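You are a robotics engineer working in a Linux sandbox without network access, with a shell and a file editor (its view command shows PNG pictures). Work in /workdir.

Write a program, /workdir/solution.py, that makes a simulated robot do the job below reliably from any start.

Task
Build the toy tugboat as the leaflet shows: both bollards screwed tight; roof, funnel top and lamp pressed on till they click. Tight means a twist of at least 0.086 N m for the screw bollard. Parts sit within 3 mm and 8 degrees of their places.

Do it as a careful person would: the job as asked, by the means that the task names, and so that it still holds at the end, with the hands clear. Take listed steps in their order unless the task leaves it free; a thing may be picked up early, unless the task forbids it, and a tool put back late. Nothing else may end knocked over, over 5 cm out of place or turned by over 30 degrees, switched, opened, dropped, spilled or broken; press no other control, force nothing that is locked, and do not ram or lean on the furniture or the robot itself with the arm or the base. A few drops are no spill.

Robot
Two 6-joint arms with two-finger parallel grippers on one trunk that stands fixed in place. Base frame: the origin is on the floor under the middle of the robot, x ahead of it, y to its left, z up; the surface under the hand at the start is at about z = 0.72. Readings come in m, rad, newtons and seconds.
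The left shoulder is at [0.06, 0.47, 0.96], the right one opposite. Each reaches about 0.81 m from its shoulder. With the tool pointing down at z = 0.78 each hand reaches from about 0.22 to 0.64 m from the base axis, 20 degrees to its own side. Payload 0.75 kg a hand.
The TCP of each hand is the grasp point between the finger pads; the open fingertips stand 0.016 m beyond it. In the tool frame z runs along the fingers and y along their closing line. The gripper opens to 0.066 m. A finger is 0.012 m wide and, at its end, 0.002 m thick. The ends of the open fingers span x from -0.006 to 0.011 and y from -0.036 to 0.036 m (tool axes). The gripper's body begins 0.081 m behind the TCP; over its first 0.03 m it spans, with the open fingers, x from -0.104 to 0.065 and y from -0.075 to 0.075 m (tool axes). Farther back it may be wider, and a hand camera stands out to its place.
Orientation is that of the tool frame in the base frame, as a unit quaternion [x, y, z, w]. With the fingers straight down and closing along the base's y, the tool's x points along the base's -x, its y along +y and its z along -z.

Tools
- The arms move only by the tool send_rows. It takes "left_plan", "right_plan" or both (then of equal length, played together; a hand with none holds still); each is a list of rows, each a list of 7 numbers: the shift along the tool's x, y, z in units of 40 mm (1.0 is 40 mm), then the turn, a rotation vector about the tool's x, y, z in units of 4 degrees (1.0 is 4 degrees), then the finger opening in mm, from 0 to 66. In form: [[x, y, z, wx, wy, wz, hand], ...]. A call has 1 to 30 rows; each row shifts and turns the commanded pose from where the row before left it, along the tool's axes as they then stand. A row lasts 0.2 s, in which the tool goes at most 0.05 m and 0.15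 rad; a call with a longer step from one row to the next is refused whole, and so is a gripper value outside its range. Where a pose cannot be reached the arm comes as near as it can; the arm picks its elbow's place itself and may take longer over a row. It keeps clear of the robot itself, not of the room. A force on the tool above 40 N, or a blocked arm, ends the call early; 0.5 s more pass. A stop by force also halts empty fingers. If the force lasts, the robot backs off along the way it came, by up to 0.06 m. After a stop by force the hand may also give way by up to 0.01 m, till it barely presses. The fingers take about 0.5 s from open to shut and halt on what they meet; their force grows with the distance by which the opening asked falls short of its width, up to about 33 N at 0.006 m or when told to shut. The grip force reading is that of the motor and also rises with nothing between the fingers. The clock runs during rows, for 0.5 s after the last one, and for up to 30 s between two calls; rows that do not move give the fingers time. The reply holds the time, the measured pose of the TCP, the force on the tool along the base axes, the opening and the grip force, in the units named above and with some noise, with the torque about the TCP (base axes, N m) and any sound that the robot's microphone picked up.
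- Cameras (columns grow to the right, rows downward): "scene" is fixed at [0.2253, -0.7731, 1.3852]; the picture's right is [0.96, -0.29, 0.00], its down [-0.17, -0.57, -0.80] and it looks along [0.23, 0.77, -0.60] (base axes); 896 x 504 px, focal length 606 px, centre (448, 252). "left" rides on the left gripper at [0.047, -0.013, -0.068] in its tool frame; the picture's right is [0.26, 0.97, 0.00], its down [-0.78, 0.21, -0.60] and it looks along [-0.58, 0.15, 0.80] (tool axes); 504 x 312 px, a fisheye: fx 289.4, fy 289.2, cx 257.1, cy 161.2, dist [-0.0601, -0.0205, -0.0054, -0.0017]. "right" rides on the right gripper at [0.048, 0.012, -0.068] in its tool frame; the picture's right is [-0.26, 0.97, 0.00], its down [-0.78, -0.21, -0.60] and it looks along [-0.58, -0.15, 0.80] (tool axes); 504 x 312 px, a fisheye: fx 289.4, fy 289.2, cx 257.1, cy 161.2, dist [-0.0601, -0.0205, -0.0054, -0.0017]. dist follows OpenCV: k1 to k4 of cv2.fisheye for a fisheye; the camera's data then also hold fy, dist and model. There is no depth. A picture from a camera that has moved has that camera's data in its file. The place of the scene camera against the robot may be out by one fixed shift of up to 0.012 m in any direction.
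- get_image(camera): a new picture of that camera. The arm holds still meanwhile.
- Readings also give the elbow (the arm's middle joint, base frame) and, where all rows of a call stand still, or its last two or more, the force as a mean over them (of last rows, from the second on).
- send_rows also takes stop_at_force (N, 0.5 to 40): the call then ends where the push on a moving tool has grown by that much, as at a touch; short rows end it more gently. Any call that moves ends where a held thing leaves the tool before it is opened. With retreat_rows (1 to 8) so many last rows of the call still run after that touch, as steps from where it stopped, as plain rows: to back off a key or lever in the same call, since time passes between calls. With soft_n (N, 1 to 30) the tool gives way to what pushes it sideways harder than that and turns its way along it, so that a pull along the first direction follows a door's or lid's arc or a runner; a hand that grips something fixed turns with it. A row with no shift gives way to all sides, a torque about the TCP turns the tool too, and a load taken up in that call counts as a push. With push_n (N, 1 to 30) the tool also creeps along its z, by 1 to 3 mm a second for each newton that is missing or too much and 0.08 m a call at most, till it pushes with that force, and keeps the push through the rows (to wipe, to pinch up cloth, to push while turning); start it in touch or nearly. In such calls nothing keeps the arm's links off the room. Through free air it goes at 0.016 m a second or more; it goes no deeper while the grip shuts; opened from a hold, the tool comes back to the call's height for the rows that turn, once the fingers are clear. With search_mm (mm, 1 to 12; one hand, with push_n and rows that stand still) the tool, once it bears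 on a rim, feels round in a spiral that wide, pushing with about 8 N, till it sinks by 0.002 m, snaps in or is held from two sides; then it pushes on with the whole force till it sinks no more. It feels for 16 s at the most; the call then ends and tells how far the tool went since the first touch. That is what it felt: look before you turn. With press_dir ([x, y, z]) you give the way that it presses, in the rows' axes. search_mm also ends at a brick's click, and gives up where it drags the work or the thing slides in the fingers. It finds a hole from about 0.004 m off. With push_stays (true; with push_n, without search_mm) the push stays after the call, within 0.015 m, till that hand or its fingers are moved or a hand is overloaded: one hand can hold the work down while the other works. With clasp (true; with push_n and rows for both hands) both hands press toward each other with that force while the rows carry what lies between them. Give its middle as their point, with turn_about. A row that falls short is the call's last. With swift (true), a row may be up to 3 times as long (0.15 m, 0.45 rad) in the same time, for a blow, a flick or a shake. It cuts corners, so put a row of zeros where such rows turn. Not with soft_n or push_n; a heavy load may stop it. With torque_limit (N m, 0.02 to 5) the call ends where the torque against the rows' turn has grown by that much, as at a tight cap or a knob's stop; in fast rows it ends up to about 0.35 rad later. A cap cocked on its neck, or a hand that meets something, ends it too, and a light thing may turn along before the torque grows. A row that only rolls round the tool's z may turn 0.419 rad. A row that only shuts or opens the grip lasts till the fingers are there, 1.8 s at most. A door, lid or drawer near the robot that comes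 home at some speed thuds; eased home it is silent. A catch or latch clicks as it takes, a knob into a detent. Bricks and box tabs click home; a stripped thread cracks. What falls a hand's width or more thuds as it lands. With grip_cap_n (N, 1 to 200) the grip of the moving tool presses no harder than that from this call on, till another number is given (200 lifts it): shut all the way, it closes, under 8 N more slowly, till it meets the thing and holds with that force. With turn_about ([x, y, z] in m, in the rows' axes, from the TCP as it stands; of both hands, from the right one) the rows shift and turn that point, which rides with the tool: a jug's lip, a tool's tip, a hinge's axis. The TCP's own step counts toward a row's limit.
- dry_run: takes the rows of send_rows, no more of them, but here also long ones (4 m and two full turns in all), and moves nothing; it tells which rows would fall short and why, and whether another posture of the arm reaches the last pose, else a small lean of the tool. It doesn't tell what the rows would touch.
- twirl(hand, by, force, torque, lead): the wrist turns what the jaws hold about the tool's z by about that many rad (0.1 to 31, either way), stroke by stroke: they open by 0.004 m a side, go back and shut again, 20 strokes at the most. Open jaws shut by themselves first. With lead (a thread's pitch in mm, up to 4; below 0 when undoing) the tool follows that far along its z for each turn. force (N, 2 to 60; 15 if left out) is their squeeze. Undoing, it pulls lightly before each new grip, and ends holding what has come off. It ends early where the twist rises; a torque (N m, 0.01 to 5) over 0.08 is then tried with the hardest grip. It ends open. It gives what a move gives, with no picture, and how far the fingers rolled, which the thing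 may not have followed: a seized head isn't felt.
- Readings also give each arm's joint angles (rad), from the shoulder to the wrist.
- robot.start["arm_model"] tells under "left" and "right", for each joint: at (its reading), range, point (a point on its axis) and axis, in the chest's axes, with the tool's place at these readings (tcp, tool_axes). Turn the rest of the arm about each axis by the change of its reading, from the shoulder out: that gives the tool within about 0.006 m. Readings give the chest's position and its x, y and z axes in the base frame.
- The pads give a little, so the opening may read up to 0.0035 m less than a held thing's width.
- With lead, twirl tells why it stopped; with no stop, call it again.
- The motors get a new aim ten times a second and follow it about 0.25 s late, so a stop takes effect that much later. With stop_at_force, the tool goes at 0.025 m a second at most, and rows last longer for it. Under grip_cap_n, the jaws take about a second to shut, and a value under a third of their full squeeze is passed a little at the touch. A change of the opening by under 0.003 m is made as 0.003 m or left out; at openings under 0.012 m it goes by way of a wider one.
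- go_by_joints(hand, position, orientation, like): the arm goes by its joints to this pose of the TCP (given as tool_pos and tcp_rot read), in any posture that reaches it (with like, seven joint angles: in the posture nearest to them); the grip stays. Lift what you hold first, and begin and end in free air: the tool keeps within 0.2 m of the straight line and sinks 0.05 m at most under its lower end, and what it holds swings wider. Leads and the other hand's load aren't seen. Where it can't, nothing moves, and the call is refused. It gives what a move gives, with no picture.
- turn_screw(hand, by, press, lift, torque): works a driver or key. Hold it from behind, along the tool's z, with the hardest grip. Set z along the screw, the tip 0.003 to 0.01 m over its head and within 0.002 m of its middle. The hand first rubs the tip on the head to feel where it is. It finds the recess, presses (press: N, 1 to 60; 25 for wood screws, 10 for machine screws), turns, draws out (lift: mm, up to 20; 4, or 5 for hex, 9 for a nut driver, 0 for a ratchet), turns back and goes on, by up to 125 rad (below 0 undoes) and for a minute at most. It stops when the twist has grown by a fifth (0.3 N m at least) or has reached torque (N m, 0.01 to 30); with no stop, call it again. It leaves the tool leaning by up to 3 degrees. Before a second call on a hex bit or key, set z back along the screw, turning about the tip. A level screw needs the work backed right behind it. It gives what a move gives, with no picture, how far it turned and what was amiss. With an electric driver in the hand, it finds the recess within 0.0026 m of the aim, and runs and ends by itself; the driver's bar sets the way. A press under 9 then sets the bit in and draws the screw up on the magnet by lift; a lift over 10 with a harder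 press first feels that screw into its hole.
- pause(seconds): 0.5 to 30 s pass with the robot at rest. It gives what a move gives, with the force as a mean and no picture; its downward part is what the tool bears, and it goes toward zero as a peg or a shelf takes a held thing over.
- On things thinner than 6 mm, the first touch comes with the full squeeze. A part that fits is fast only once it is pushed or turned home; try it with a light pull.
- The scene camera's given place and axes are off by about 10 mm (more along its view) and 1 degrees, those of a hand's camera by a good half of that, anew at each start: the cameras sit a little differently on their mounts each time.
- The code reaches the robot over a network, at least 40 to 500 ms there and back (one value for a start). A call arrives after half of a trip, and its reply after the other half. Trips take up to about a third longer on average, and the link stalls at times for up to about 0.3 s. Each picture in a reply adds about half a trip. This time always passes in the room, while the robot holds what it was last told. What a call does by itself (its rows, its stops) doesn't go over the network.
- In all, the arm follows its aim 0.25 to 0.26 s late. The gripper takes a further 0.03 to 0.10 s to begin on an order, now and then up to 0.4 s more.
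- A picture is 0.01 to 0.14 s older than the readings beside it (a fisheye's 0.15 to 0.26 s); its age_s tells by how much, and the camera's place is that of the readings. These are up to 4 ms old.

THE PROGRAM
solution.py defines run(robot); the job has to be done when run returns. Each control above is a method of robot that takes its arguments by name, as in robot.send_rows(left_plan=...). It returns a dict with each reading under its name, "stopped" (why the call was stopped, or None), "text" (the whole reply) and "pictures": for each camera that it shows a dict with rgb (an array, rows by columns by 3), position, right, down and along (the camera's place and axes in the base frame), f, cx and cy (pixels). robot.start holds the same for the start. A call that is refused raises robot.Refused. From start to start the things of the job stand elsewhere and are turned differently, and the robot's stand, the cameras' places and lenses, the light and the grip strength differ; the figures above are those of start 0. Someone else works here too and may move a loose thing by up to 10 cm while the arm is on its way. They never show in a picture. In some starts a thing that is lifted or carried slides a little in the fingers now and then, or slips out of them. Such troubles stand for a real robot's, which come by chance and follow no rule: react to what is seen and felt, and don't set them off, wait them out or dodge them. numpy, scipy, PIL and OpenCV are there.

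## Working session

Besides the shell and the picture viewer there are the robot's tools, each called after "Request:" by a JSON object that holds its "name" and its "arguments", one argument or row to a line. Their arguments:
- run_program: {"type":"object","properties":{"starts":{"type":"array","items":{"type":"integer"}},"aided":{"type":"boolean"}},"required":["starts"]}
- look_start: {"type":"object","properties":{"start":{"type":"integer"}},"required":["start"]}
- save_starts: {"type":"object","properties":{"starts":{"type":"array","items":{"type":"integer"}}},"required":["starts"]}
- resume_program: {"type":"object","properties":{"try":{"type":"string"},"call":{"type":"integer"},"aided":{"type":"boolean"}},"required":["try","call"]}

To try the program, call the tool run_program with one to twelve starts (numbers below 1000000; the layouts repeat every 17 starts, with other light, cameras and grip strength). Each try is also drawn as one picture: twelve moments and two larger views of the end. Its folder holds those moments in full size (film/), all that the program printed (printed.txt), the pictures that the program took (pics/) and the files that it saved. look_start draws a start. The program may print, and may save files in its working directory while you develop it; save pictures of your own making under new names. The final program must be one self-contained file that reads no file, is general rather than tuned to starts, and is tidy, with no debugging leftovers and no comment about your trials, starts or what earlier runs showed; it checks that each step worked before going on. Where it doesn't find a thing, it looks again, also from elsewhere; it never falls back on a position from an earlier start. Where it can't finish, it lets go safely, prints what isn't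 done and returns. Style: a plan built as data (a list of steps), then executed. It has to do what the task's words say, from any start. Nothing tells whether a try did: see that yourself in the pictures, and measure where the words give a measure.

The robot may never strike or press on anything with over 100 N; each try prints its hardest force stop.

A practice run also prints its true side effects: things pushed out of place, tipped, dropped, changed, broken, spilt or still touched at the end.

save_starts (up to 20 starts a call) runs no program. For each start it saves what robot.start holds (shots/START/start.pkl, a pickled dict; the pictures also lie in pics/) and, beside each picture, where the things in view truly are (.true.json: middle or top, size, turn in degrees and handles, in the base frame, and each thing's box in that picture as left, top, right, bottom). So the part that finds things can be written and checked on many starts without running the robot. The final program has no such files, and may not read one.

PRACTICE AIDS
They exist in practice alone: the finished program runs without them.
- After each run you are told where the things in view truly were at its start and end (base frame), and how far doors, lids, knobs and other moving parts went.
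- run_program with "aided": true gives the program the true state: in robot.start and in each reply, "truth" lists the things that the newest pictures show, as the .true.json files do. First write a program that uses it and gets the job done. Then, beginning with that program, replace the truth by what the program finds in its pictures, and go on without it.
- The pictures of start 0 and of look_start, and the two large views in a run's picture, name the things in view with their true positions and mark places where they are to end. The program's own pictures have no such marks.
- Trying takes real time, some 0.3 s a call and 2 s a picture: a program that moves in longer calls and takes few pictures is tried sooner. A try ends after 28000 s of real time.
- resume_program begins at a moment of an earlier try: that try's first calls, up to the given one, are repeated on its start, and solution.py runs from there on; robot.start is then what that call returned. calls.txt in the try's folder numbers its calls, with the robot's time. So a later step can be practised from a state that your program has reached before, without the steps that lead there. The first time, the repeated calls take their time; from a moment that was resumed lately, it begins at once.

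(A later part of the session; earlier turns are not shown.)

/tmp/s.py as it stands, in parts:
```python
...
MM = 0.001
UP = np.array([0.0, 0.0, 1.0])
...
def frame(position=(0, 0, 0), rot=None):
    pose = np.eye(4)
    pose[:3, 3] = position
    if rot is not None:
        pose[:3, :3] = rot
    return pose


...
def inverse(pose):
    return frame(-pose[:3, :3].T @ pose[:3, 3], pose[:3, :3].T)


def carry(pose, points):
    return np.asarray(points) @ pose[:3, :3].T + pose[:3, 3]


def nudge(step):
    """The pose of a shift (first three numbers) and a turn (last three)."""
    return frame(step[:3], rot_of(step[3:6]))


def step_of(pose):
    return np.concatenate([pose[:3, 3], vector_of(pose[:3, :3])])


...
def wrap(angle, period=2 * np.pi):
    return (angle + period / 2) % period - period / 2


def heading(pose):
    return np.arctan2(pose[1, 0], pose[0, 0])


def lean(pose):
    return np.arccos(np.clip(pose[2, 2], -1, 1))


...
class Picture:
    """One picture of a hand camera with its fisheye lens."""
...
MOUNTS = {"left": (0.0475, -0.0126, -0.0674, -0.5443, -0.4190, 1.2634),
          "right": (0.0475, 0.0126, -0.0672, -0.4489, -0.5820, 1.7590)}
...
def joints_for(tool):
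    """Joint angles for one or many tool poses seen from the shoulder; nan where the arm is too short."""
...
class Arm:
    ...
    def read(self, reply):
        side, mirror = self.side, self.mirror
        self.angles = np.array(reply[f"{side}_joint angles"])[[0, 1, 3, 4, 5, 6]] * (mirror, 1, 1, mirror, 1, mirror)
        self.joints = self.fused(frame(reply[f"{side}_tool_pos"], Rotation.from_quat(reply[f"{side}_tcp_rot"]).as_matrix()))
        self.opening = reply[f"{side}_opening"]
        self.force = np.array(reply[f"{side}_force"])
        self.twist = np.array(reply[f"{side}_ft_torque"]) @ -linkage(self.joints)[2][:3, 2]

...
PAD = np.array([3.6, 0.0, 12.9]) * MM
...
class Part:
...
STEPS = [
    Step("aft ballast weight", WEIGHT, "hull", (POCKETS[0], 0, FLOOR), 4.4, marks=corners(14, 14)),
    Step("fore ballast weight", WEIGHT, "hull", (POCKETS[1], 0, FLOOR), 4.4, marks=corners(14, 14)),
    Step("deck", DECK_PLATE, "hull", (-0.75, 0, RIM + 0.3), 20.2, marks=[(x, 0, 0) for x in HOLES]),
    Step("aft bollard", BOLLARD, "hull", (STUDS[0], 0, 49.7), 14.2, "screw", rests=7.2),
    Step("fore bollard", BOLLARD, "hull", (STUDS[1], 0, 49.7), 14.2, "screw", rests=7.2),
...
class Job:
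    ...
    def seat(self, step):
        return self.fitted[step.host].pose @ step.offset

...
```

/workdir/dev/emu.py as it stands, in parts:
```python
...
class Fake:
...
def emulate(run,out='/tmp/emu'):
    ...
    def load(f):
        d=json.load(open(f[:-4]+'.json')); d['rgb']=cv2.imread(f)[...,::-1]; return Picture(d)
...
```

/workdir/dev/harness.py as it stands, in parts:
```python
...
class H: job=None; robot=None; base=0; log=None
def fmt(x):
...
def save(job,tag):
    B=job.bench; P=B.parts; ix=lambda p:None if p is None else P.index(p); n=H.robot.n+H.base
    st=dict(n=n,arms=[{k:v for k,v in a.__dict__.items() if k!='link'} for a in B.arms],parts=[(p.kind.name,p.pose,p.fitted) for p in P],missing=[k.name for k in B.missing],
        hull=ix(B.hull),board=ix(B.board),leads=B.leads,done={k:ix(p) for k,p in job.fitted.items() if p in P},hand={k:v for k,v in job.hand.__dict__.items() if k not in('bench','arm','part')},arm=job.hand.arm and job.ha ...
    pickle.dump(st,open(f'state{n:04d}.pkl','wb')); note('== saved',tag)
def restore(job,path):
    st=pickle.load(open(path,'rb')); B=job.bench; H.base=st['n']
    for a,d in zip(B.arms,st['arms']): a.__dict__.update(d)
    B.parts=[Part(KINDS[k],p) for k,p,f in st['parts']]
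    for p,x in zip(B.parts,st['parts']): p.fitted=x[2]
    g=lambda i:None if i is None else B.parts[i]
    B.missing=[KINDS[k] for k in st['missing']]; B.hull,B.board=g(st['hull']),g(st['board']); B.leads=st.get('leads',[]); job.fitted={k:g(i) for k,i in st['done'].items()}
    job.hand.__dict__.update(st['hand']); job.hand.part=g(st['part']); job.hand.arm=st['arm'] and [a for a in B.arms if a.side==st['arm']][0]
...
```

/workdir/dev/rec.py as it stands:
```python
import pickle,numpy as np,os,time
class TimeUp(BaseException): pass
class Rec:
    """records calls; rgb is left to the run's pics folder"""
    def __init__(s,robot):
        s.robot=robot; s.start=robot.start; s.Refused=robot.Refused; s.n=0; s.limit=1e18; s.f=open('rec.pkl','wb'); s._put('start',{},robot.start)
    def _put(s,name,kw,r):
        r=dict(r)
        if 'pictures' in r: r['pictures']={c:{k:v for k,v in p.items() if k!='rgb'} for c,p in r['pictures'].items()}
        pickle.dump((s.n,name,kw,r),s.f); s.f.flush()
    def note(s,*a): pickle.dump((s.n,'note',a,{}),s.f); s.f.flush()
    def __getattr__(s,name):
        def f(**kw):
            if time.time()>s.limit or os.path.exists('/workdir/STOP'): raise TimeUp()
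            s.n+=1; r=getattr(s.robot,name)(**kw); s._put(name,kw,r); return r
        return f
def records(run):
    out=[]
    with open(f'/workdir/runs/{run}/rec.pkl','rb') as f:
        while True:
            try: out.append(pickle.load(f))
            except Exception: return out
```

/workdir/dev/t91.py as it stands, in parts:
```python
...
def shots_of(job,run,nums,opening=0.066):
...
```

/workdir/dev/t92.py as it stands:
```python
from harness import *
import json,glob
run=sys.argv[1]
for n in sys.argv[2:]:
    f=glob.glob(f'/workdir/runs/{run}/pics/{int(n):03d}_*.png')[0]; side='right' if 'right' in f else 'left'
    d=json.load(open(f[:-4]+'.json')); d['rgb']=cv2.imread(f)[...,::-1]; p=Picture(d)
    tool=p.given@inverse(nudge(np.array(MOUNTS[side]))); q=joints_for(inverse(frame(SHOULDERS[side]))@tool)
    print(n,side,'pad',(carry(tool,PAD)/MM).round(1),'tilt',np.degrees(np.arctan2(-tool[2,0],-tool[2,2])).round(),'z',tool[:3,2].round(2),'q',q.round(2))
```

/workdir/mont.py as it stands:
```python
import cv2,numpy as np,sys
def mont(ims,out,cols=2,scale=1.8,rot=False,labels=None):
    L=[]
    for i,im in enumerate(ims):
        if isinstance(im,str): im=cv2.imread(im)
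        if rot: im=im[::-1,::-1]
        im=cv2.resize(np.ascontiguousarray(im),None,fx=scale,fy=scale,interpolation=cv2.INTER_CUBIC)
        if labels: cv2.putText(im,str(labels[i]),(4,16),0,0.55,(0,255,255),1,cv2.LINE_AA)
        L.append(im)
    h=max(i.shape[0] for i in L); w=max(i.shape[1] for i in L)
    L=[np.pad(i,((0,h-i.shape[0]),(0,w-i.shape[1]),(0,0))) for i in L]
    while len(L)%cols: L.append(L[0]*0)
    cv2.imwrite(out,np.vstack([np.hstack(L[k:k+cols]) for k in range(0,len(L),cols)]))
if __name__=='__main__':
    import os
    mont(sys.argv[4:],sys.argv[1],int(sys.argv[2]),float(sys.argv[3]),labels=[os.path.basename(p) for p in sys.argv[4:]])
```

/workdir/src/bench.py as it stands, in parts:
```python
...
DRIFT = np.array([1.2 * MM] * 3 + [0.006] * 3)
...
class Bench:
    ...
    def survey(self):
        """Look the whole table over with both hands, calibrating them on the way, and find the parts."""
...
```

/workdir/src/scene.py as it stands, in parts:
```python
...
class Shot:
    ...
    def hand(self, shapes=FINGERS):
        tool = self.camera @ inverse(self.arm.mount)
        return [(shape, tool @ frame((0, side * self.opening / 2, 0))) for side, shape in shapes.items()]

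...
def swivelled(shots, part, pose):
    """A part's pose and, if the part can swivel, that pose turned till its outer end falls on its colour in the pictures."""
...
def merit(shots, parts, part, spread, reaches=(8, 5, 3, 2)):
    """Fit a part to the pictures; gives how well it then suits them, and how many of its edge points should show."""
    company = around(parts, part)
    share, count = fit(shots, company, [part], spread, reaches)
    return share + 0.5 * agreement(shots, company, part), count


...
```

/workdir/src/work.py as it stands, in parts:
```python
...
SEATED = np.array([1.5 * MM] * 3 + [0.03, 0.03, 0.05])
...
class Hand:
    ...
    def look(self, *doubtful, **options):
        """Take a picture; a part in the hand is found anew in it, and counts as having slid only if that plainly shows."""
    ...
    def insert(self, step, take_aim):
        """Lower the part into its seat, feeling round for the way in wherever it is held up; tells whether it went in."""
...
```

View /workdir/v/a.png

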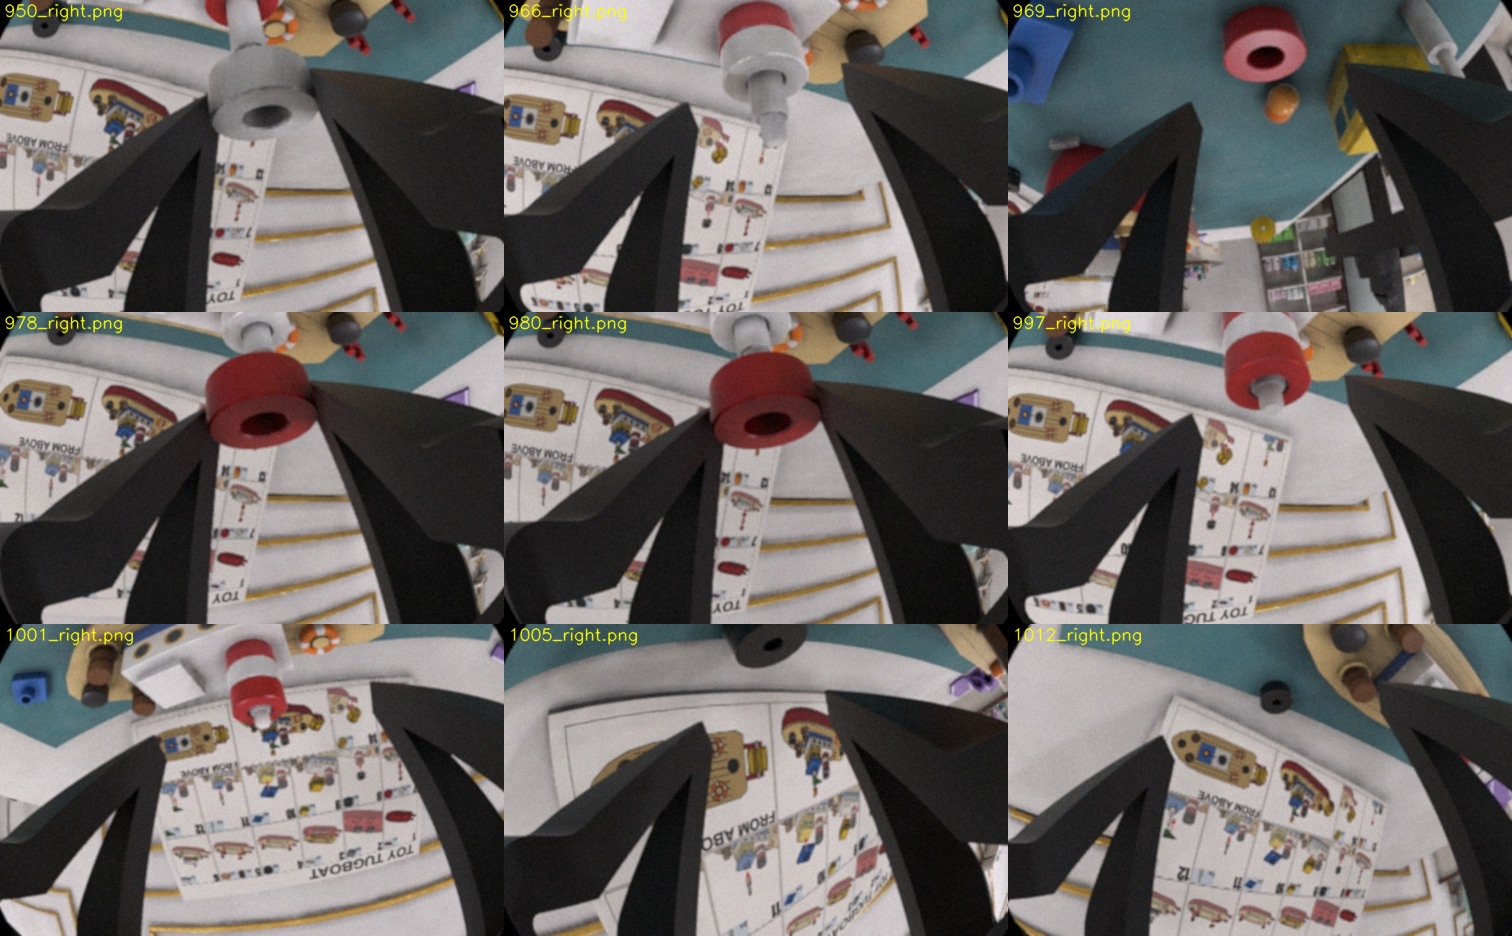

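```bash
cd /workdir; ls runs/044_start114/pics | grep png | awk -F_ '$1+0>=1100' | sort -n | head -70 | tr '\n' ' '; cd dev; python3 t92.py 044_start114 $(ls ../runs/044_start114/pics | grep png | awk -F_ '$1+0>=1170{print $1}' | sort -n | head -36)
```

```text
1100_right.png 1104_right.png 1110_right.png 1114_right.png 1116_right.png 1131_right.png 1135_right.png 1140_right.png 1144_right.png 1146_right.png 1155_right.png 1165_right.png 1168_right.png 1174_right.png 1178_right.png 1180_right.png 1195_right.png 1199_right.png 1206_right.png 1209_right.png 1212_right.png 1215_right.png 1218_right.png 1221_right.png 1224_right.png 1227_right.png 1230_right.png 1233_right.png 1236_right.png 1239_right.png 1242_right.png 1246_right.png 1249_right.png 1252_right.png 1255_right.png 1258_right.png 1261_right.png 1274_right.png 1277_right.png 1280_right.png 1283_right.png 1286_right.png 1289_right.png 1292_right.png 1295_right.png 1298_right.png 1301_right.png 1304_right.png 1307_right.png 1311_right.png 1318_right.png 1321_right.png 1324_right.png 1327_right.png 1330_right.png 1333_right.png 1336_right.png 1352_right.png 1355_right.png 1358_right.png 1361_right.png 1364_right.png 1367_right.png 1371_right.png 1381_left.png 1384_left.png 1387_left.png 1392_right.png 1174 right pad [ 533.3 -247.   727.9] tilt -26.0 z [-0.36  0.26 -0.9 ] q [0.29 1.14 0.81 0.36 1.48 0.96]
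1178 right pad [556.1 -55.5 870.2] tilt -25.0 z [ 0.02  0.42 -0.91] q [0.58 1.03 0.55 0.36 1.32 2.06]
1180 right pad [557.5 -52.7 856.3] tilt -25.0 z [ 0.02  0.42 -0.91] q [0.58 1.05 0.55 0.36 1.29 2.05]
1195 right pad [553.  -57.3 849. ] tilt -23.0 z [-0.02  0.39 -0.92] q [0.58 1.1  0.46 0.34 1.38 2.09]
1199 right pad [ 381.1 -253.8  803.7] tilt 22.0 z [-0.12  0.35 -0.93] q [ 0.4   0.37  2.    0.53  0.82 -1.9 ]
1206 right pad [ 417.9 -273.5  917.3] tilt 5.0 z [-0.02  0.08 -1.  ] q [ 0.47  0.23  1.71  0.09  1.19 -1.35]
1209 right pad [ 389.4 -117.6  894. ] tilt -45.0 z [ 0.32 -0.63 -0.71] q [ 1.08  0.83  0.99 -0.63  1.78 -0.92]
1212 right pad [ 501.3 -201.   853.6] tilt 19.0 z [-0.32 -0.07 -0.94] q [ 0.51  0.97  0.68  0.1   1.81 -2.55]
1215 right pad [ 278.3 -211.5  857.7] tilt 6.0 z [ 0.    0.1  -0.99] q [ 0.84  0.09  2.14  0.09  0.84 -1.06]
1218 right pad [ 261.2 -152.6  848.8] tilt 3.0 z [ 0.05 -0.07 -1.  ] q [ 1.04  0.27  1.91 -0.09  0.99  1.1 ]
1221 right pad [ 292.5 -140.3  847.7] tilt 4.0 z [ 0.05 -0.07 -1.  ] q [ 0.99  0.33  1.81 -0.09  1.02  2.62]
1224 right pad [ 316.8 -145.7  871.5] tilt 14.0 z [ 0.11 -0.22 -0.97] q [ 1.    0.39  1.66 -0.23  1.24  2.3 ]
1227 right pad [ 312.4 -232.7  842.2] tilt -37.0 z [-0.09  0.6  -0.8 ] q [0.38 0.16 2.32 0.99 0.78 1.02]
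1230 right pad [ 281.9 -210.2  851.5] tilt 9.0 z [ 0.18  0.03 -0.98] q [ 0.94  0.09  2.18 -0.19  0.75  0.42]
1233 right pad [300.6 -65.3 847.7] tilt -2.0 z [ 0.05 -0.07 -1.  ] q [ 1.07  0.55  1.45 -0.09  1.18  0.02]
1236 right pad [372.8 -67.7 849.1] tilt -36.0 z [-0.54  0.24 -0.81] q [0.68 0.87 1.   0.55 1.58 1.11]
1239 right pad [278.2  23.8 851.9] tilt 25.0 z [ 0.31 -0.29 -0.9 ] q [ 1.3   0.94  0.78 -0.39  1.63  2.09]
1242 right pad [ 391.2 -155.2  925.4] tilt 15.0 z [ 0.08 -0.25 -0.97] q [ 0.86  0.47  1.33 -0.22  1.48  2.31]
1246 right pad [ 364.6 -307.8  876.2] tilt -36.0 z [ 0.03  0.59 -0.81] q [0.11 0.08 2.26 0.85 0.88 1.15]
1249 right pad [ 321.9 -254.7  870.5] tilt 10.0 z [ 0.2   0.   -0.98] q [ 0.77  0.03  2.17 -0.19  0.8   0.44]
1252 right pad [ 349.6 -290.1  851.7] tilt -0.0 z [ 0.02 -0.07 -1.  ] q [ 0.6   0.17  2.05 -0.09  0.95  0.3 ]
1255 right pad [ 420.  -327.3  857.1] tilt -37.0 z [-0.49  0.35 -0.8 ] q [0.14 0.57 1.54 0.43 1.53 0.74]
1258 right pad [ 417.9 -239.3  867.1] tilt -42.0 z [-0.4  -0.54 -0.74] q [ 0.66  0.91  0.91 -0.2   2.04 -0.16]
1261 right pad [ 329.6 -327.9  768.2] tilt -33.0 z [ 0.01 -0.55 -0.84] q [ 0.77  0.52  2.01 -0.47  1.08 -0.44]
1274 right pad [ 287.  -236.   934.5] tilt -44.0 z [ 0.28 -0.64 -0.71] q [ 1.15  0.3   1.77 -0.54  1.64 -0.65]
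1277 right pad [ 285.2 -377.5  880.7] tilt 5.0 z [ 0.02  0.09 -1.  ] q [ 0.33 -0.23  2.42  0.1   0.91 -1.16]
1280 right pad [ 375.7 -302.3  868.1] tilt -40.0 z [-0.63 -0.13 -0.77] q [0.41 0.63 1.41 0.13 1.78 0.31]
1283 right pad [ 381.6 -185.2  865.5] tilt -38.0 z [-0.62  0.01 -0.79] q [0.55 0.78 1.14 0.35 1.79 0.69]
1286 right pad [ 268.6 -222.5  851.1] tilt 8.0 z [ 0.15  0.07 -0.99] q [ 0.92  0.03  2.26 -0.11  0.71  0.06]
1289 right pad [ 293.7 -124.2  860.2] tilt -44.0 z [ 0.3  -0.64 -0.71] q [ 1.23  0.73  1.31 -0.52  1.7  -0.61]
1292 right pad [ 307.5 -252.9  847.1] tilt -12.0 z [-0.09 -0.19 -0.98] q [ 0.77  0.26  1.96 -0.08  1.13  0.02]
1295 right pad [ 376.3 -250.6  852.4] tilt -39.0 z [-0.63 -0.06 -0.77] q [0.47 0.71 1.33 0.24 1.75 0.46]
1298 right pad [ 272.9 -295.3  852.1] tilt 7.0 z [ 0.11  0.08 -0.99] q [ 0.7  -0.11  2.41 -0.02  0.7  -0.37]
1301 right pad [ 281.  -235.9  854.9] tilt 7.0 z [ 0.1   0.09 -0.99] q [ 0.83  0.02  2.25 -0.02  0.74 -0.34]
1304 right pad [ 309.7 -188.1  846.1] tilt -7.0 z [-0.14 -0.05 -0.99] q [0.8  0.34 1.82 0.07 1.11 0.9 ]
1307 right pad [ 309.3 -189.7  844.1] tilt -7.0 z [-0.13 -0.05 -0.99] q [0.8  0.34 1.83 0.07 1.1  0.9 ]
```

```bash
cd /workdir/dev; cat > t93.py <<'EOF'
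"""pennant yaw from the inspection pictures of an unaided try"""
from emu import *
from t91 import shots_of
run=sys.argv[1]; files=sorted(glob.glob(f'/workdir/runs/{run}/pics/*.png'),key=lambda f:int(os.path.basename(f).split('_')[0]))
nums=[int(os.path.basename(f).split('_')[0]) for f in files[-int(sys.argv[2]) if len(sys.argv)>2 else -4:]]
out=f'/tmp/emu_{run}'; job=emulate(run,out); B=job.bench
if os.path.exists(out+'/s.pkl'): restore(job,out+'/s.pkl')
else:
    B.check=lambda d:None; B.seek=lambda everywhere=False:None; B.search=lambda *a,**k:[]
    job.survey(); save(job,'s'); os.rename(glob.glob(out+'/state*.pkl')[0],out+'/s.pkl')
B.parts=[B.hull,B.board]
for s in STEPS:
    p=Part(s.kind,job.seat(s)); p.fitted=True; job.fitted[s.name]=p; B.parts.append(p)
shots=shots_of(job,run,nums); p=job.fitted['pennant']; seat=p.pose
yaw=lambda:round(np.degrees(wrap(heading(p.pose)-heading(seat))),1)
for some in [shots]+[[s] for s in shots]:
    res=[]
    for p.pose in swivelled(some,p,seat):
        y0=yaw(); w,c=merit(some,B.parts,p,SEATED); res.append((y0,yaw(),round(w,2),c))
    print(run,len(some),res,'q',[round(s.quality,2) for s in some])
EOF
for s in 116 115; do python3 t93.py 044_start$s 2>&1 | tail -6 & done; wait; for s in 119 110; do python3 t93.py 044_start$s 2>&1 | tail -6 & done; wait
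```

```text
044_start115 4 [(0.0, 1.8, 1.27, 389), (2.0, 2.4, 1.27, 398)] q [0.79, 0.81, 0.78, 0.77]
044_start115 1 [(0.0, 1.2, 1.23, 109), (2.0, 2.3, 1.24, 109)] q [0.79]
044_start115 1 [(0.0, 1.1, 1.3, 87), (60.0, 60.0, 0.98, 79)] q [0.81]
044_start115 1 [(0.0, 1.0, 1.17, 97), (4.0, 4.2, 1.22, 97)] q [0.78]
044_start115 1 [(0.0, 1.6, 1.25, 110), (2.0, 2.7, 1.24, 111)] q [0.77]
044_start116 4 [(0.0, -4.0, 1.09, 378), (-22.0, -21.4, 1.3, 373)] q [0.8, 0.83, 0.78, 0.8]
044_start116 1 [(0.0, -0.5, 0.77, 107), (-22.0, -20.9, 1.24, 104)] q [0.8]
044_start116 1 [(0.0, -0.3, 1.05, 84), (46.0, 47.1, 0.97, 78)] q [0.83]
044_start116 1 [(0.0, -0.7, 1.1, 82), (58.0, 57.8, 0.96, 77)] q [0.78]
044_start116 1 [(0.0, -1.7, 1.1, 95), (-80.0, -80.2, 1.09, 59)] q [0.8]
044_start119 4 [(0.0, -3.1, 1.18, 373), (-6.0, -6.3, 1.18, 392)] q [0.74, 0.85, 0.83, 0.86]
044_start119 1 [(0.0, -2.8, 0.82, 106), (-6.0, -6.4, 0.86, 116)] q [0.74]
044_start119 1 [(0.0, -0.5, 1.19, 90), (64.0, 64.8, 0.66, 86)] q [0.85]
044_start119 1 [(0.0, -0.9, 1.27, 88), (62.0, 62.5, 0.88, 83)] q [0.83]
044_start119 1 [(0.0, -0.1, 1.23, 98), (78.0, 78.1, 0.92, 88)] q [0.86]
044_start110 4 [(0.0, -0.7, 1.05, 390), (-4.0, -2.6, 1.02, 398)] q [0.79, 0.84, 0.8, 0.79]
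044_start110 1 [(0.0, -0.3, 0.69, 112), (-4.0, -2.4, 0.64, 117)] q [0.79]
044_start110 1 [(0.0, -0.0, 0.9, 86), (-104.0, -104.6, 0.45, 54)] q [0.84]
044_start110 1 [(0.0, -0.1, 1.28, 95), (0.0, -0.1, 1.28, 95)] q [0.8]
044_start110 1 [(0.0, -0.5, 1.19, 102), (-4.0, -3.2, 1.17, 100)] q [0.79]
```

```bash
cd /workdir/dev; cat > t94.py <<'EOF'
"""follow the lamp in the hand through the pictures of an unaided try"""
from emu import *
import t91
run=sys.argv[1]; nums=[int(a) for a in sys.argv[2:]]
out=f'/tmp/emu_{run}'; job=emulate(run,out); B=job.bench; hand=job.hand
if os.path.exists(out+'/s.pkl'): restore(job,out+'/s.pkl')
else:
    B.check=lambda d:None; B.seek=lambda everywhere=False:None; B.search=lambda *a,**k:[]
    job.survey(); save(job,'s'); os.rename(glob.glob(out+'/state*.pkl')[0],out+'/s.pkl')
B.parts=[B.hull,B.board]; H.base=0
for s in STEPS[:-1]:
    p=Part(s.kind,job.seat(s)); p.fitted=s.name!='lamp'; job.fitted[s.name]=p; B.parts.append(p)
lamp=p; H.log=sys.stdout
for k,n in enumerate(nums):
    f=glob.glob(f'/workdir/runs/{run}/pics/{n:03d}_*.png')[0]; arm=hand.arm=[a for a in B.arms if a.side in f][0]
    d=json.load(open(f[:-4]+'.json')); d['rgb']=cv2.imread(f)[...,::-1]; pic=Picture(d); H.robot.n=n
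    arm.joints=arm.angles=joints_for(inverse(arm.shoulder)@pic.given@inverse(arm.nominal_mount)); arm.opening=0.0132; arm.photograph=lambda:pic
    if k==0:
        hand.part,hand.width,hand.share=lamp,0.0142,0; hand.hold=inverse(arm.pose)@frame(carry(arm.pose,PAD)-UP*9.5*MM); first=None
    if k<2: arm.trim=np.eye(4)
    hand.look(spread=DRIFT if k<2 else DRIFT/2,host=job.fitted['mast'] if k else None); first=hand.hold if first is None else first
    print('   ',n,'hold',fmt(step_of(frame(-PAD)@hand.hold@inverse(first)@frame(PAD))),'lamp over seat',((lamp.pose-job.seat(STEPS[-2]))[:3,3]/MM).round(1),'lean',np.degrees(lean(lamp.pose)).round(1),'mast',np.degrees(lean(job.fitted['mast'].pose)).round(1))
EOF
python3 t94.py 044_start116 1149 1154 1156 1164 1175 1187 1198 1210 1222 1230 1244 1261 | cut -c1-200
```

```text
1149     in hand 3 0.25 [3.0 -0.2 0.0 0.0 -0.0 0.0]
1149   look 0.69 trim [0.1 -1.1 -0.7 0.2 -0.1 0.0] host None/boat/[-0.3 0.6 -0.0] o1149
    1149 hold [0.0 -0.0 0.0 0.0 0.0 0.0] lamp over seat [-217.4 -284.5 -187.6] lean 0.2 mast 0.0
1154     in hand 1 0.23 [0.0 0.1 -0.0 -0.0 -0.0 0.0]
1154     in hand 7 0.31 [1.9 0.6 -2.0 -0.0 -3.6 -0.2]
1154     slid? 0.08 9.46
1154   look 0.70 trim [0.1 0.4 0.9 -0.0 0.0 -0.1] host [-0.0 -0.1 0.0 -0.0 0.0 -0.0]/boat/[0.1 -0.6 -0.1] o1154
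    1154 hold [2.7 0.5 0.6 0.1 -3.6 -0.1] lamp over seat [ 3.1 10.7 41.1] lean 86.0 mast 0.0
1156     in hand 1 0.35 [0.0 0.1 -0.0 -0.0 -0.0 0.1]
1156     in hand 7 0.38 [-0.1 0.1 0.2 -0.0 -1.7 0.1]
1156     slid? 0.03 0.42
1156   look 0.67 trim [0.5 0.4 0.9 -0.1 0.1 -0.0] host [0.2 0.0 -0.1 -0.1 0.2 -0.0]/boat/[0.4 -1.0 -0.1] o1156
    1156 hold [2.7 0.7 0.6 0.0 -3.6 -0.0] lamp over seat [ 2.7  9.4 28.3] lean 82.5 mast 0.3
1164     in hand 1 0.34 [0.0 -0.0 0.0 0.0 -0.0 -0.0]
1164     in hand 7 0.39 [-0.0 -0.1 0.3 -0.0 -1.8 -0.0]
1164     slid? 0.05 0.45
1164   look 0.62 trim [0.4 0.2 0.7 -0.0 0.1 -0.1] host [-0.2 0.0 0.0 -0.0 -0.1 -0.0]/boat/[-0.0 -0.8 -0.1] o1164
    1164 hold [2.7 0.7 0.7 0.0 -3.7 -0.0] lamp over seat [ 1.6  9.1 25.4] lean 82.6 mast 0.2
1175     in hand 1 0.37 [-0.0 0.0 0.0 -0.0 -0.0 0.1]
1175     in hand 7 0.46 [-0.8 -0.6 1.9 -0.0 -17.8 -0.1]
1175     slid? 0.09 4.77
1175   look 0.69 trim [0.3 0.1 0.7 -0.1 0.1 -0.1] host [-0.1 0.1 0.0 -0.0 0.0 0.0]/boat/[0.0 -0.7 -0.0] o1175
    1175 hold [0.4 0.2 1.9 -0.1 -21.5 0.0] lamp over seat [ 0.5  7.2 18.7] lean 64.4 mast 0.3
1187     in hand 1 0.44 [0.1 -0.1 -0.1 0.0 0.0 -0.1]
1187     in hand 7 0.53 [-0.1 -0.4 0.4 0.0 -14.4 -0.2]
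1187     slid? 0.08 4.36
1187   look 0.62 trim [0.3 -0.1 0.6 -0.1 0.1 -0.1] host [0.0 0.0 -0.0 -0.0 0.1 -0.0]/boat/[-0.1 -0.7 0.0] o1187
    1187 hold [0.5 0.0 1.9 -0.0 -21.5 0.0] lamp over seat [ 2.7 10.3 19.4] lean 64.7 mast 0.3
1198     in hand 1 0.45 [0.0 -0.1 0.1 0.0 -0.0 -0.0]
1198     in hand 7 0.67 [0.1 -0.4 0.7 0.1 -14.0 -0.2]
1198     slid? 0.22 4.30
1198   look 0.64 trim [0.2 -0.4 0.7 -0.1 0.1 -0.1] host [-0.0 0.1 0.0 -0.1 0.0 -0.0]/boat/[-0.1 -0.5 0.1] o1198
    1198 hold [-0.6 -0.4 2.4 0.0 -35.5 0.0] lamp over seat [ 0.7  6.5 19.7] lean 50.9 mast 0.4
1210     in hand 1 0.60 [0.1 -0.1 0.0 0.1 -0.0 -0.1]
1210     in hand 7 0.62 [0.2 -0.1 0.1 0.1 3.0 -0.0]
1210     slid? 0.02 0.85
1210   look 0.59 trim [-0.1 -0.5 0.5 -0.1 0.1 -0.2] host [-0.0 -0.0 -0.0 -0.1 0.0 -0.0]/boat/[-0.4 -0.5 0.1] o1210
    1210 hold [-0.6 -0.5 2.5 0.1 -35.5 0.0] lamp over seat [-0.7  7.9 15.9] lean 50.6 mast 0.4
1222     in hand 1 0.52 [0.0 -0.1 -0.0 0.0 0.0 -0.0]
1222     in hand 7 0.54 [-0.3 0.0 -0.4 0.0 1.0 -0.0]
1222     slid? 0.02 0.44
1222   look 0.70 trim [0.0 -0.7 0.5 -0.1 0.2 -0.2] host [0.1 -0.1 -0.0 0.1 0.1 -0.0]/boat/[-0.2 -0.6 0.1] o1222
    1222 hold [-0.5 -0.5 2.5 0.1 -35.5 -0.0] lamp over seat [ 2.4 10.2 19. ] lean 50.9 mast 0.5
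1230     in hand 1 0.50 [0.0 0.0 0.0 0.0 0.0 -0.0]
1230     in hand 7 0.49 [0.1 -0.0 0.2 0.1 1.6 -0.0]
1230     slid? -0.00 0.49
1230   look 0.59 trim [0.0 -0.8 0.4 -0.1 0.2 -0.2] host [0.0 0.0 -0.0 -0.0 0.1 -0.0]/boat/[-0.3 -0.6 0.1] o1230
    1230 hold [-0.6 -0.5 2.5 0.2 -35.5 -0.0] lamp over seat [ 2.4 12.5 18.1] lean 51.0 mast 0.5
1244     in hand 1 0.75 [0.2 0.3 -0.4 -0.1 0.2 0.2]
1244   look 0.71 trim [0.1 -0.9 0.2 -0.1 0.2 -0.3] host [0.0 -0.0 -0.0 0.2 0.1 -0.0]/boat/[-0.5 -0.7 0.1] o1244
    1244 hold [-0.1 -0.2 2.4 -0.1 -35.3 0.0] lamp over seat [-0.5  5.6 20.7] lean 51.4 mast 0.6
1261     in hand 1 0.33 [0.1 -0.0 -0.1 0.0 -0.0 -0.0]
1261     in hand 7 0.39 [-0.3 -0.0 -0.1 0.0 -8.3 0.0]
1261     slid? 0.07 2.36
1261   look 0.54 trim [0.1 -0.7 0.4 -0.1 0.2 -0.2] host [0.1 -0.1 -0.1 -0.2 0.1 -0.0]/boat/[-0.6 -0.5 0.1] o1261
    1261 hold [0.0 -0.2 2.4 -0.1 -35.3 0.0] lamp over seat [ -8.    2.3 -43. ] lean 47.6 mast 0.8
```

```bash
cd /workdir/dev; python3 t94.py 044_start116 1154 1156 1164 1175 1187 1198 1210 1222 1230 1244 1261 | cut -c1-200 | grep -v ' look '; python3 t92.py 044_start116 1144 1149 1154 1156 1164 1175 1187 1198 1210 1222 1230 1244 1261; cd ..;  P=runs/044_start116/pics; python3 - <<'EOF'
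import cv2,sys
sys.path.insert(0,'/workdir')
from mont import mont
ns=[1144,1149,1154,1156,1164,1175,1187,1198,1210,1222,1230,1244]
mont([cv2.imread(f'/workdir/runs/044_start116/pics/{n}_right.png')[40:210,190:320] for n in ns],'/workdir/v/a.png',6,2.2,labels=ns)
EOF
```

```text
1154     in hand 3 0.58 [0.6 -0.0 -0.0 -0.0 -0.0 0.0]
    1154 hold [-0.0 -0.0 0.0 0.0 0.0 0.0] lamp over seat [-0.1  0.2 27.2] lean 0.1 mast 0.0
1156     in hand 1 0.64 [0.1 0.0 -0.2 -0.2 0.0 -0.0]
1156     in hand 7 0.74 [-0.6 0.2 -1.9 -0.1 3.7 -0.0]
1156     slid? 0.10 1.03
    1156 hold [0.2 0.0 -0.0 -0.1 0.0 -0.2] lamp over seat [-0.7 -2.5 15.3] lean 3.4 mast 0.1
1164     in hand 1 0.67 [0.1 -0.0 -0.1 -0.2 0.1 -0.0]
1164     in hand 7 0.81 [-0.5 0.1 -1.3 0.1 4.3 -0.0]
1164     slid? 0.14 1.23
    1164 hold [0.4 -0.0 -0.0 -0.2 0.2 -0.3] lamp over seat [-1.9 -2.4 12.5] lean 3.1 mast 0.2
1175     in hand 1 0.70 [0.1 -0.1 -0.0 -0.1 0.2 -0.0]
1175     in hand 7 0.81 [-0.3 0.1 -0.8 0.1 3.5 -0.0]
1175     slid? 0.11 1.02
    1175 hold [0.5 -0.1 0.0 -0.2 0.4 -0.4] lamp over seat [-2.3 -4.1 11.5] lean 3.3 mast 0.2
1187     in hand 1 0.72 [-0.1 0.1 -0.0 -0.1 0.0 -0.0]
    1187 hold [0.4 -0.0 -0.1 -0.3 0.4 -0.5] lamp over seat [-0.1 -1.3 12.1] lean 3.0 mast 0.2
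1198     in hand 1 0.67 [-0.0 0.0 -0.1 -0.1 0.1 -0.0]
1198     in hand 7 0.83 [-0.6 0.2 -1.3 -0.0 4.1 -0.0]
1198     slid? 0.15 1.14
    1198 hold [0.4 0.0 -0.1 -0.4 0.5 -0.6] lamp over seat [-1.2 -4.6 16. ] lean 2.8 mast 0.3
1210     in hand 1 0.62 [-0.0 0.0 -0.1 -0.1 0.1 -0.0]
1210     in hand 7 0.76 [0.0 0.0 -0.4 0.1 4.1 -0.0]
1210     slid? 0.14 1.10
    1210 hold [0.5 0.0 -0.2 -0.4 0.6 -0.8] lamp over seat [-2.6 -3.4 12.3] lean 3.0 mast 0.3
1222     in hand 1 0.63 [-0.0 0.0 -0.1 -0.1 0.1 -0.0]
1222     in hand 7 0.72 [-0.1 0.0 -0.7 0.3 4.8 -0.0]
1222     slid? 0.09 1.32
    1222 hold [0.5 0.0 -0.3 -0.5 0.6 -0.9] lamp over seat [ 0.5 -0.9 15.5] lean 2.6 mast 0.4
1230     in hand 1 0.66 [-0.0 0.1 -0.1 -0.1 0.1 -0.0]
1230     in hand 7 0.77 [-0.1 0.0 -0.7 0.3 4.7 -0.0]
1230     slid? 0.12 1.30
    1230 hold [0.6 0.1 -0.3 -0.5 0.7 -1.0] lamp over seat [ 0.7  1.6 14.8] lean 2.5 mast 0.5
1244     in hand 1 0.31 [0.1 -0.1 -0.2 -0.0 0.0 -0.0]
1244     in hand 7 0.43 [-0.0 0.1 -1.1 0.2 1.6 -0.0]
1244     slid? 0.12 0.80
    1244 hold [0.8 -0.0 -0.4 -0.6 0.7 -1.0] lamp over seat [-2.8 -5.4 16.9] lean 2.5 mast 0.5
1261     in hand 1 0.12 [0.0 -0.1 -0.1 -0.0 -0.0 -0.0]
1261     in hand 7 0.30 [3.2 -0.1 -4.1 -0.0 5.2 0.2]
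1261     slid? 0.18 14.07
    1261 hold [5.9 -0.4 -0.3 -0.5 5.9 -1.1] lamp over seat [ -9.8  -5.2 -42. ] lean 2.9 mast 0.9
1144 right pad [ 346.1 -391.3  770. ] tilt 31.0 z [ 0.46 -0.25 -0.85] q [ 0.6   0.25  2.55 -1.43  0.49  2.39]
1149 right pad [ 356.2 -395.2  739.2] tilt 32.0 z [ 0.48 -0.23 -0.85] q [ 0.55  0.39  2.54 -1.8   0.47  2.7 ]
1154 right pad [ 558.7 -104.7  955.1] tilt -61.0 z [ 0.19  0.85 -0.49] q [0.38 0.59 1.39 1.24 0.87 1.45]
1156 right pad [ 557.6 -107.3  942.1] tilt -57.0 z [ 0.18  0.82 -0.54] q [0.39 0.6  1.37 1.15 0.86 1.52]
1164 right pad [ 557.  -106.7  939.2] tilt -57.0 z [ 0.18  0.82 -0.54] q [0.39 0.61 1.38 1.16 0.86 1.51]
1175 right pad [ 556.9 -108.5  938.3] tilt -57.0 z [ 0.17  0.82 -0.55] q [0.38 0.61 1.38 1.15 0.87 1.51]
1187 right pad [ 559.5 -105.5  938.8] tilt -57.0 z [ 0.17  0.82 -0.54] q [0.39 0.62 1.36 1.15 0.87 1.53]
1198 right pad [ 558.8 -108.8  942.8] tilt -57.0 z [ 0.17  0.82 -0.54] q [0.38 0.61 1.36 1.15 0.88 1.52]
1210 right pad [ 557.8 -106.9  939.1] tilt -57.0 z [ 0.17  0.82 -0.54] q [0.38 0.62 1.36 1.15 0.88 1.53]
1222 right pad [ 560.8 -105.1  941.9] tilt -57.0 z [ 0.18  0.82 -0.54] q [0.39 0.62 1.35 1.15 0.87 1.54]
1230 right pad [ 561.1 -102.8  941. ] tilt -57.0 z [ 0.17  0.83 -0.54] q [0.39 0.63 1.33 1.14 0.88 1.54]
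1244 right pad [ 557.5 -109.5  943. ] tilt -58.0 z [ 0.17  0.83 -0.54] q [0.38 0.6  1.37 1.16 0.88 1.51]
1261 right pad [ 551.1 -112.7  880.7] tilt -54.0 z [ 0.11  0.8  -0.59] q [0.38 0.71 1.37 1.15 0.88 1.49]
```

View /workdir/v/a.png

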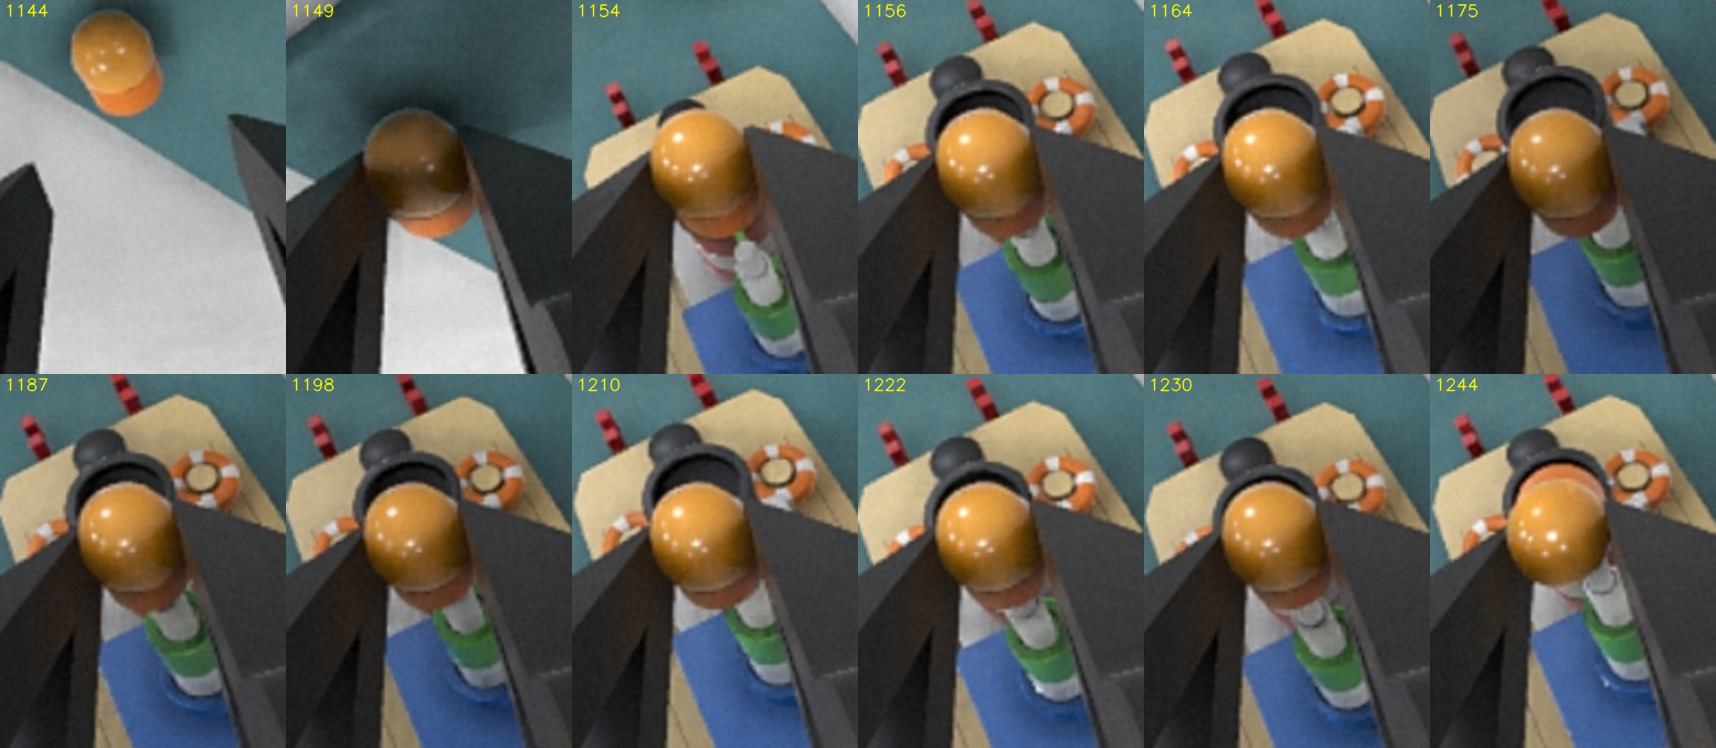

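```bash
cd /workdir/dev; cat > t95.py <<'EOF'
from harness import *
import json,glob
for run in sorted(glob.glob('/workdir/runs/0[34][0-9]_start*')):
    files=sorted(glob.glob(run+'/pics/*.png'),key=lambda f:int(os.path.basename(f).split('_')[0])); rows=[]
    for f in files[len(files)//2:]:
        if 'scene' in f: continue
        side='right' if 'right' in f else 'left'; d=json.load(open(f[:-4]+'.json'))
        given=frame(d['position'],np.array([d['right'],d['down'],d['along']]).T); tool=given@inverse(nudge(np.array(MOUNTS[side])))
        im=cv2.imread(f); hsv=cv2.cvtColor(im[95:135,235:265],cv2.COLOR_BGR2HSV) if side=='right' else cv2.cvtColor(im[95:135,240:280],cv2.COLOR_BGR2HSV)
        amber=((hsv[...,0]>5)&(hsv[...,0]<25)&(hsv[...,1]>150)).mean(); pad=carry(tool,PAD)/MM
        if 915<pad[2]<965 and amber>0.35: rows.append((int(os.path.basename(f).split('_')[0]),side[0],int(np.degrees(np.arctan2(-tool[2,0],-tool[2,2]))),pad))
    groups=[]
    for r in rows:
        if groups and r[0]-groups[-1][-1][0]<30 and abs(r[2]-groups[-1][-1][2])<12: groups[-1].append(r)
        else: groups.append([r])
    if groups: print(os.path.basename(run),[(g[0][0],g[0][1],g[-1][2],'n',len(g)-1,'x',int(g[-1][3][0])) for g in groups if len(g)>1])
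EOF
python3 t95.py
```

```text
031_start8 [(861, 'r', 53, 'n', 2, 'x', 513)]
033_start35 [(937, 'r', 27, 'n', 11, 'x', 506), (1055, 'l', 29, 'n', 4, 'x', 506)]
033_start36 [(959, 'r', 60, 'n', 11, 'x', 466)]
033_start38 [(1024, 'r', 68, 'n', 1, 'x', 552)]
033_start40 [(1238, 'r', 51, 'n', 7, 'x', 511)]
033_start43 [(993, 'r', -60, 'n', 5, 'x', 506)]
033_start49 [(1041, 'r', 49, 'n', 5, 'x', 459)]
033_start50 [(1160, 'r', 55, 'n', 1, 'x', 501)]
034_start17 [(446, 'r', 50, 'n', 1, 'x', 545)]
034_start20 [(468, 'r', -49, 'n', 4, 'x', 511), (514, 'l', 30, 'n', 3, 'x', 520)]
034_start24 [(400, 'r', 68, 'n', 4, 'x', 453), (519, 'r', 46, 'n', 11, 'x', 461)]
034_start27 [(1089, 'r', -63, 'n', 4, 'x', 515)]
034_start28 [(437, 'r', 54, 'n', 4, 'x', 506), (545, 'r', 55, 'n', 1, 'x', 511)]
034_start29 [(614, 'r', -49, 'n', 7, 'x', 561)]
034_start30 [(534, 'l', 31, 'n', 1, 'x', 451)]
034_start31 [(515, 'r', 53, 'n', 1, 'x', 561)]
035_start100 [(981, 'r', 48, 'n', 2, 'x', 448)]
035_start101 [(885, 'r', 55, 'n', 4, 'x', 502)]
035_start102 [(1177, 'r', -61, 'n', 2, 'x', 547)]
035_start103 [(935, 'r', 26, 'n', 4, 'x', 504)]
035_start105 [(928, 'r', -53, 'n', 2, 'x', 506)]
035_start106 [(1030, 'r', 67, 'n', 2, 'x', 550)]
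035_start108 [(1247, 'r', 52, 'n', 4, 'x', 511)]
035_start109 [(986, 'r', 56, 'n', 1, 'x', 462)]
041_start104 [(994, 'r', 55, 'n', 9, 'x', 464), (1173, 'l', 31, 'n', 2, 'x', 444)]
041_start107 [(1071, 'r', 56, 'n', 1, 'x', 457)]
041_start305 [(966, 'r', 56, 'n', 1, 'x', 506)]
041_start308 [(896, 'r', 53, 'n', 1, 'x', 454)]
041_start309 []
041_start319 [(980, 'r', 57, 'n', 1, 'x', 460)]
041_start322 [(964, 'r', 56, 'n', 11, 'x', 503), (1118, 'r', 35, 'n', 11, 'x', 510), (1266, 'l', 29, 'n', 4, 'x', 511)]
041_start344 [(937, 'r', 59, 'n', 1, 'x', 558), (970, 'l', 32, 'n', 7, 'x', 550)]
041_start359 [(877, 'r', 53, 'n', 2, 'x', 454)]
043_start104 [(312, 'r', 54, 'n', 1, 'x', 453), (402, 'r', 54, 'n', 2, 'x', 454)]
043_start24 [(311, 'r', 56, 'n', 1, 'x', 462), (403, 'r', 56, 'n', 2, 'x', 461)]
043_start305 [(312, 'r', 56, 'n', 1, 'x', 510), (405, 'r', 55, 'n', 2, 'x', 507)]
043_start308 [(323, 'l', -71, 'n', 1, 'x', 464), (396, 'l', -71, 'n', 4, 'x', 463)]
043_start322 [(302, 'r', 56, 'n', 1, 'x', 503), (373, 'r', 55, 'n', 5, 'x', 500)]
043_start344 [(721, 'r', 61, 'n', 1, 'x', 556), (813, 'r', 60, 'n', 12, 'x', 534)]
043_start35 [(354, 'r', 26, 'n', 1, 'x', 505), (439, 'r', 25, 'n', 10, 'x', 502)]
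043_start36 [(339, 'r', 61, 'n', 1, 'x', 460), (434, 'r', 61, 'n', 2, 'x', 461)]
043_start50 [(321, 'r', 56, 'n', 1, 'x', 505), (403, 'r', 55, 'n', 3, 'x', 506), (471, 'l', 28, 'n', 1, 'x', 502)]
044_start110 [(969, 'r', 51, 'n', 1, 'x', 497)]
044_start112 [(894, 'r', -63, 'n', 3, 'x', 509)]
044_start113 [(1023, 'r', 54, 'n', 6, 'x', 511)]
044_start115 [(966, 'r', 62, 'n', 11, 'x', 465), (1120, 'r', 52, 'n', 6, 'x', 466)]
044_start116 [(1154, 'r', -57, 'n', 9, 'x', 557), (1334, 'r', 48, 'n', 2, 'x', 563)]
044_start117 [(977, 'r', 49, 'n', 1, 'x', 451)]
044_start118 [(951, 'r', 56, 'n', 1, 'x', 501)]
044_start119 [(1107, 'r', -73, 'n', 11, 'x', 559), (1257, 'r', -65, 'n', 7, 'x', 548)]
```

```bash
cd /workdir/dev; cat > /tmp/p.py <<'EOF'
import re
s=open('t93.py').read()
s=s[:s.index('for some in')]+'''for some in [shots,shots[:2],shots[2:],shots[1:3]]:
    res=[]
    for k in (1,4):
      for p.pose in swivelled(some,p,seat):
        y0=yaw(); w,c=merit(some,B.parts,p,SEATED*(1,1,1,1,1,k)); res.append((k,y0,yaw(),round(w,2)))
    print(run,len(some),res)
'''
open('t93.py','w').write(s)
EOF
python3 /tmp/p.py; for s in 116 115; do python3 t93.py 044_start$s 2>&1 | tail -6 & done; wait; for s in 119 110; do python3 t93.py 044_start$s 2>&1 | tail -6 & done; wait
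```

```text
044_start116 4 [(1, 0.0, -4.0, 1.09), (1, -22.0, -21.4, 1.3), (4, 0.0, -20.0, 1.29), (4, -22.0, -21.1, 1.29)]
044_start116 2 [(1, 0.0, -2.6, 0.98), (1, -22.0, -21.4, 1.3), (4, 0.0, -12.1, 1.12), (4, -22.0, -21.2, 1.29)]
044_start116 2 [(1, 0.0, -2.9, 1.17), (1, -110.0, -109.7, 1.13), (4, 0.0, -12.4, 1.28), (4, -110.0, -108.1, 1.13)]
044_start116 2 [(1, 0.0, -3.0, 1.15), (1, 58.0, 60.2, 1.01), (4, 0.0, -13.3, 1.32), (4, 58.0, 67.0, 1.03)]
044_start115 4 [(1, 0.0, 1.8, 1.27), (1, 2.0, 2.4, 1.27), (4, 0.0, 2.8, 1.28), (4, 2.0, 2.8, 1.29)]
044_start115 2 [(1, 0.0, 2.1, 1.31), (1, 4.0, 3.7, 1.31), (4, 0.0, 3.3, 1.3), (4, 4.0, 3.5, 1.3)]
044_start115 2 [(1, 0.0, 2.0, 1.23), (1, 2.0, 3.0, 1.22), (4, 0.0, 3.6, 1.24), (4, 2.0, 3.8, 1.24)]
044_start115 2 [(1, 0.0, 1.2, 1.25), (1, 4.0, 4.0, 1.3), (4, 0.0, 3.9, 1.3), (4, 4.0, 4.4, 1.3)]
044_start119 4 [(1, 0.0, -3.1, 1.18), (1, -6.0, -6.3, 1.18), (4, 0.0, -6.2, 1.18), (4, -6.0, -6.5, 1.19)]
044_start119 2 [(1, 0.0, -3.2, 1.01), (1, -6.0, -6.2, 1.04), (4, 0.0, -6.4, 1.04), (4, -6.0, -6.3, 1.04)]
044_start119 2 [(1, 0.0, -0.7, 1.31), (1, 74.0, 74.2, 0.98), (4, 0.0, -3.3, 1.33), (4, 74.0, 78.0, 0.99)]
044_start119 2 [(1, 0.0, -1.7, 1.3), (1, 62.0, 62.2, 0.84), (4, 0.0, -6.2, 1.28), (4, 62.0, 65.0, 0.83)]
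044_start110 4 [(1, 0.0, -0.7, 1.05), (1, -4.0, -2.6, 1.02), (4, 0.0, -1.1, 1.04), (4, -4.0, -1.5, 1.02)]
044_start110 2 [(1, 0.0, -0.3, 0.82), (1, -2.0, -1.4, 0.79), (4, 0.0, -0.5, 0.81), (4, -2.0, -0.5, 0.81)]
044_start110 2 [(1, 0.0, -0.5, 1.29), (1, -4.0, -2.8, 1.27), (4, 0.0, -1.0, 1.3), (4, -4.0, -1.6, 1.29)]
044_start110 2 [(1, 0.0, -0.8, 1.13), (1, 0.0, -0.8, 1.13), (4, 0.0, -1.8, 1.12), (4, 0.0, -1.8, 1.12)]
```

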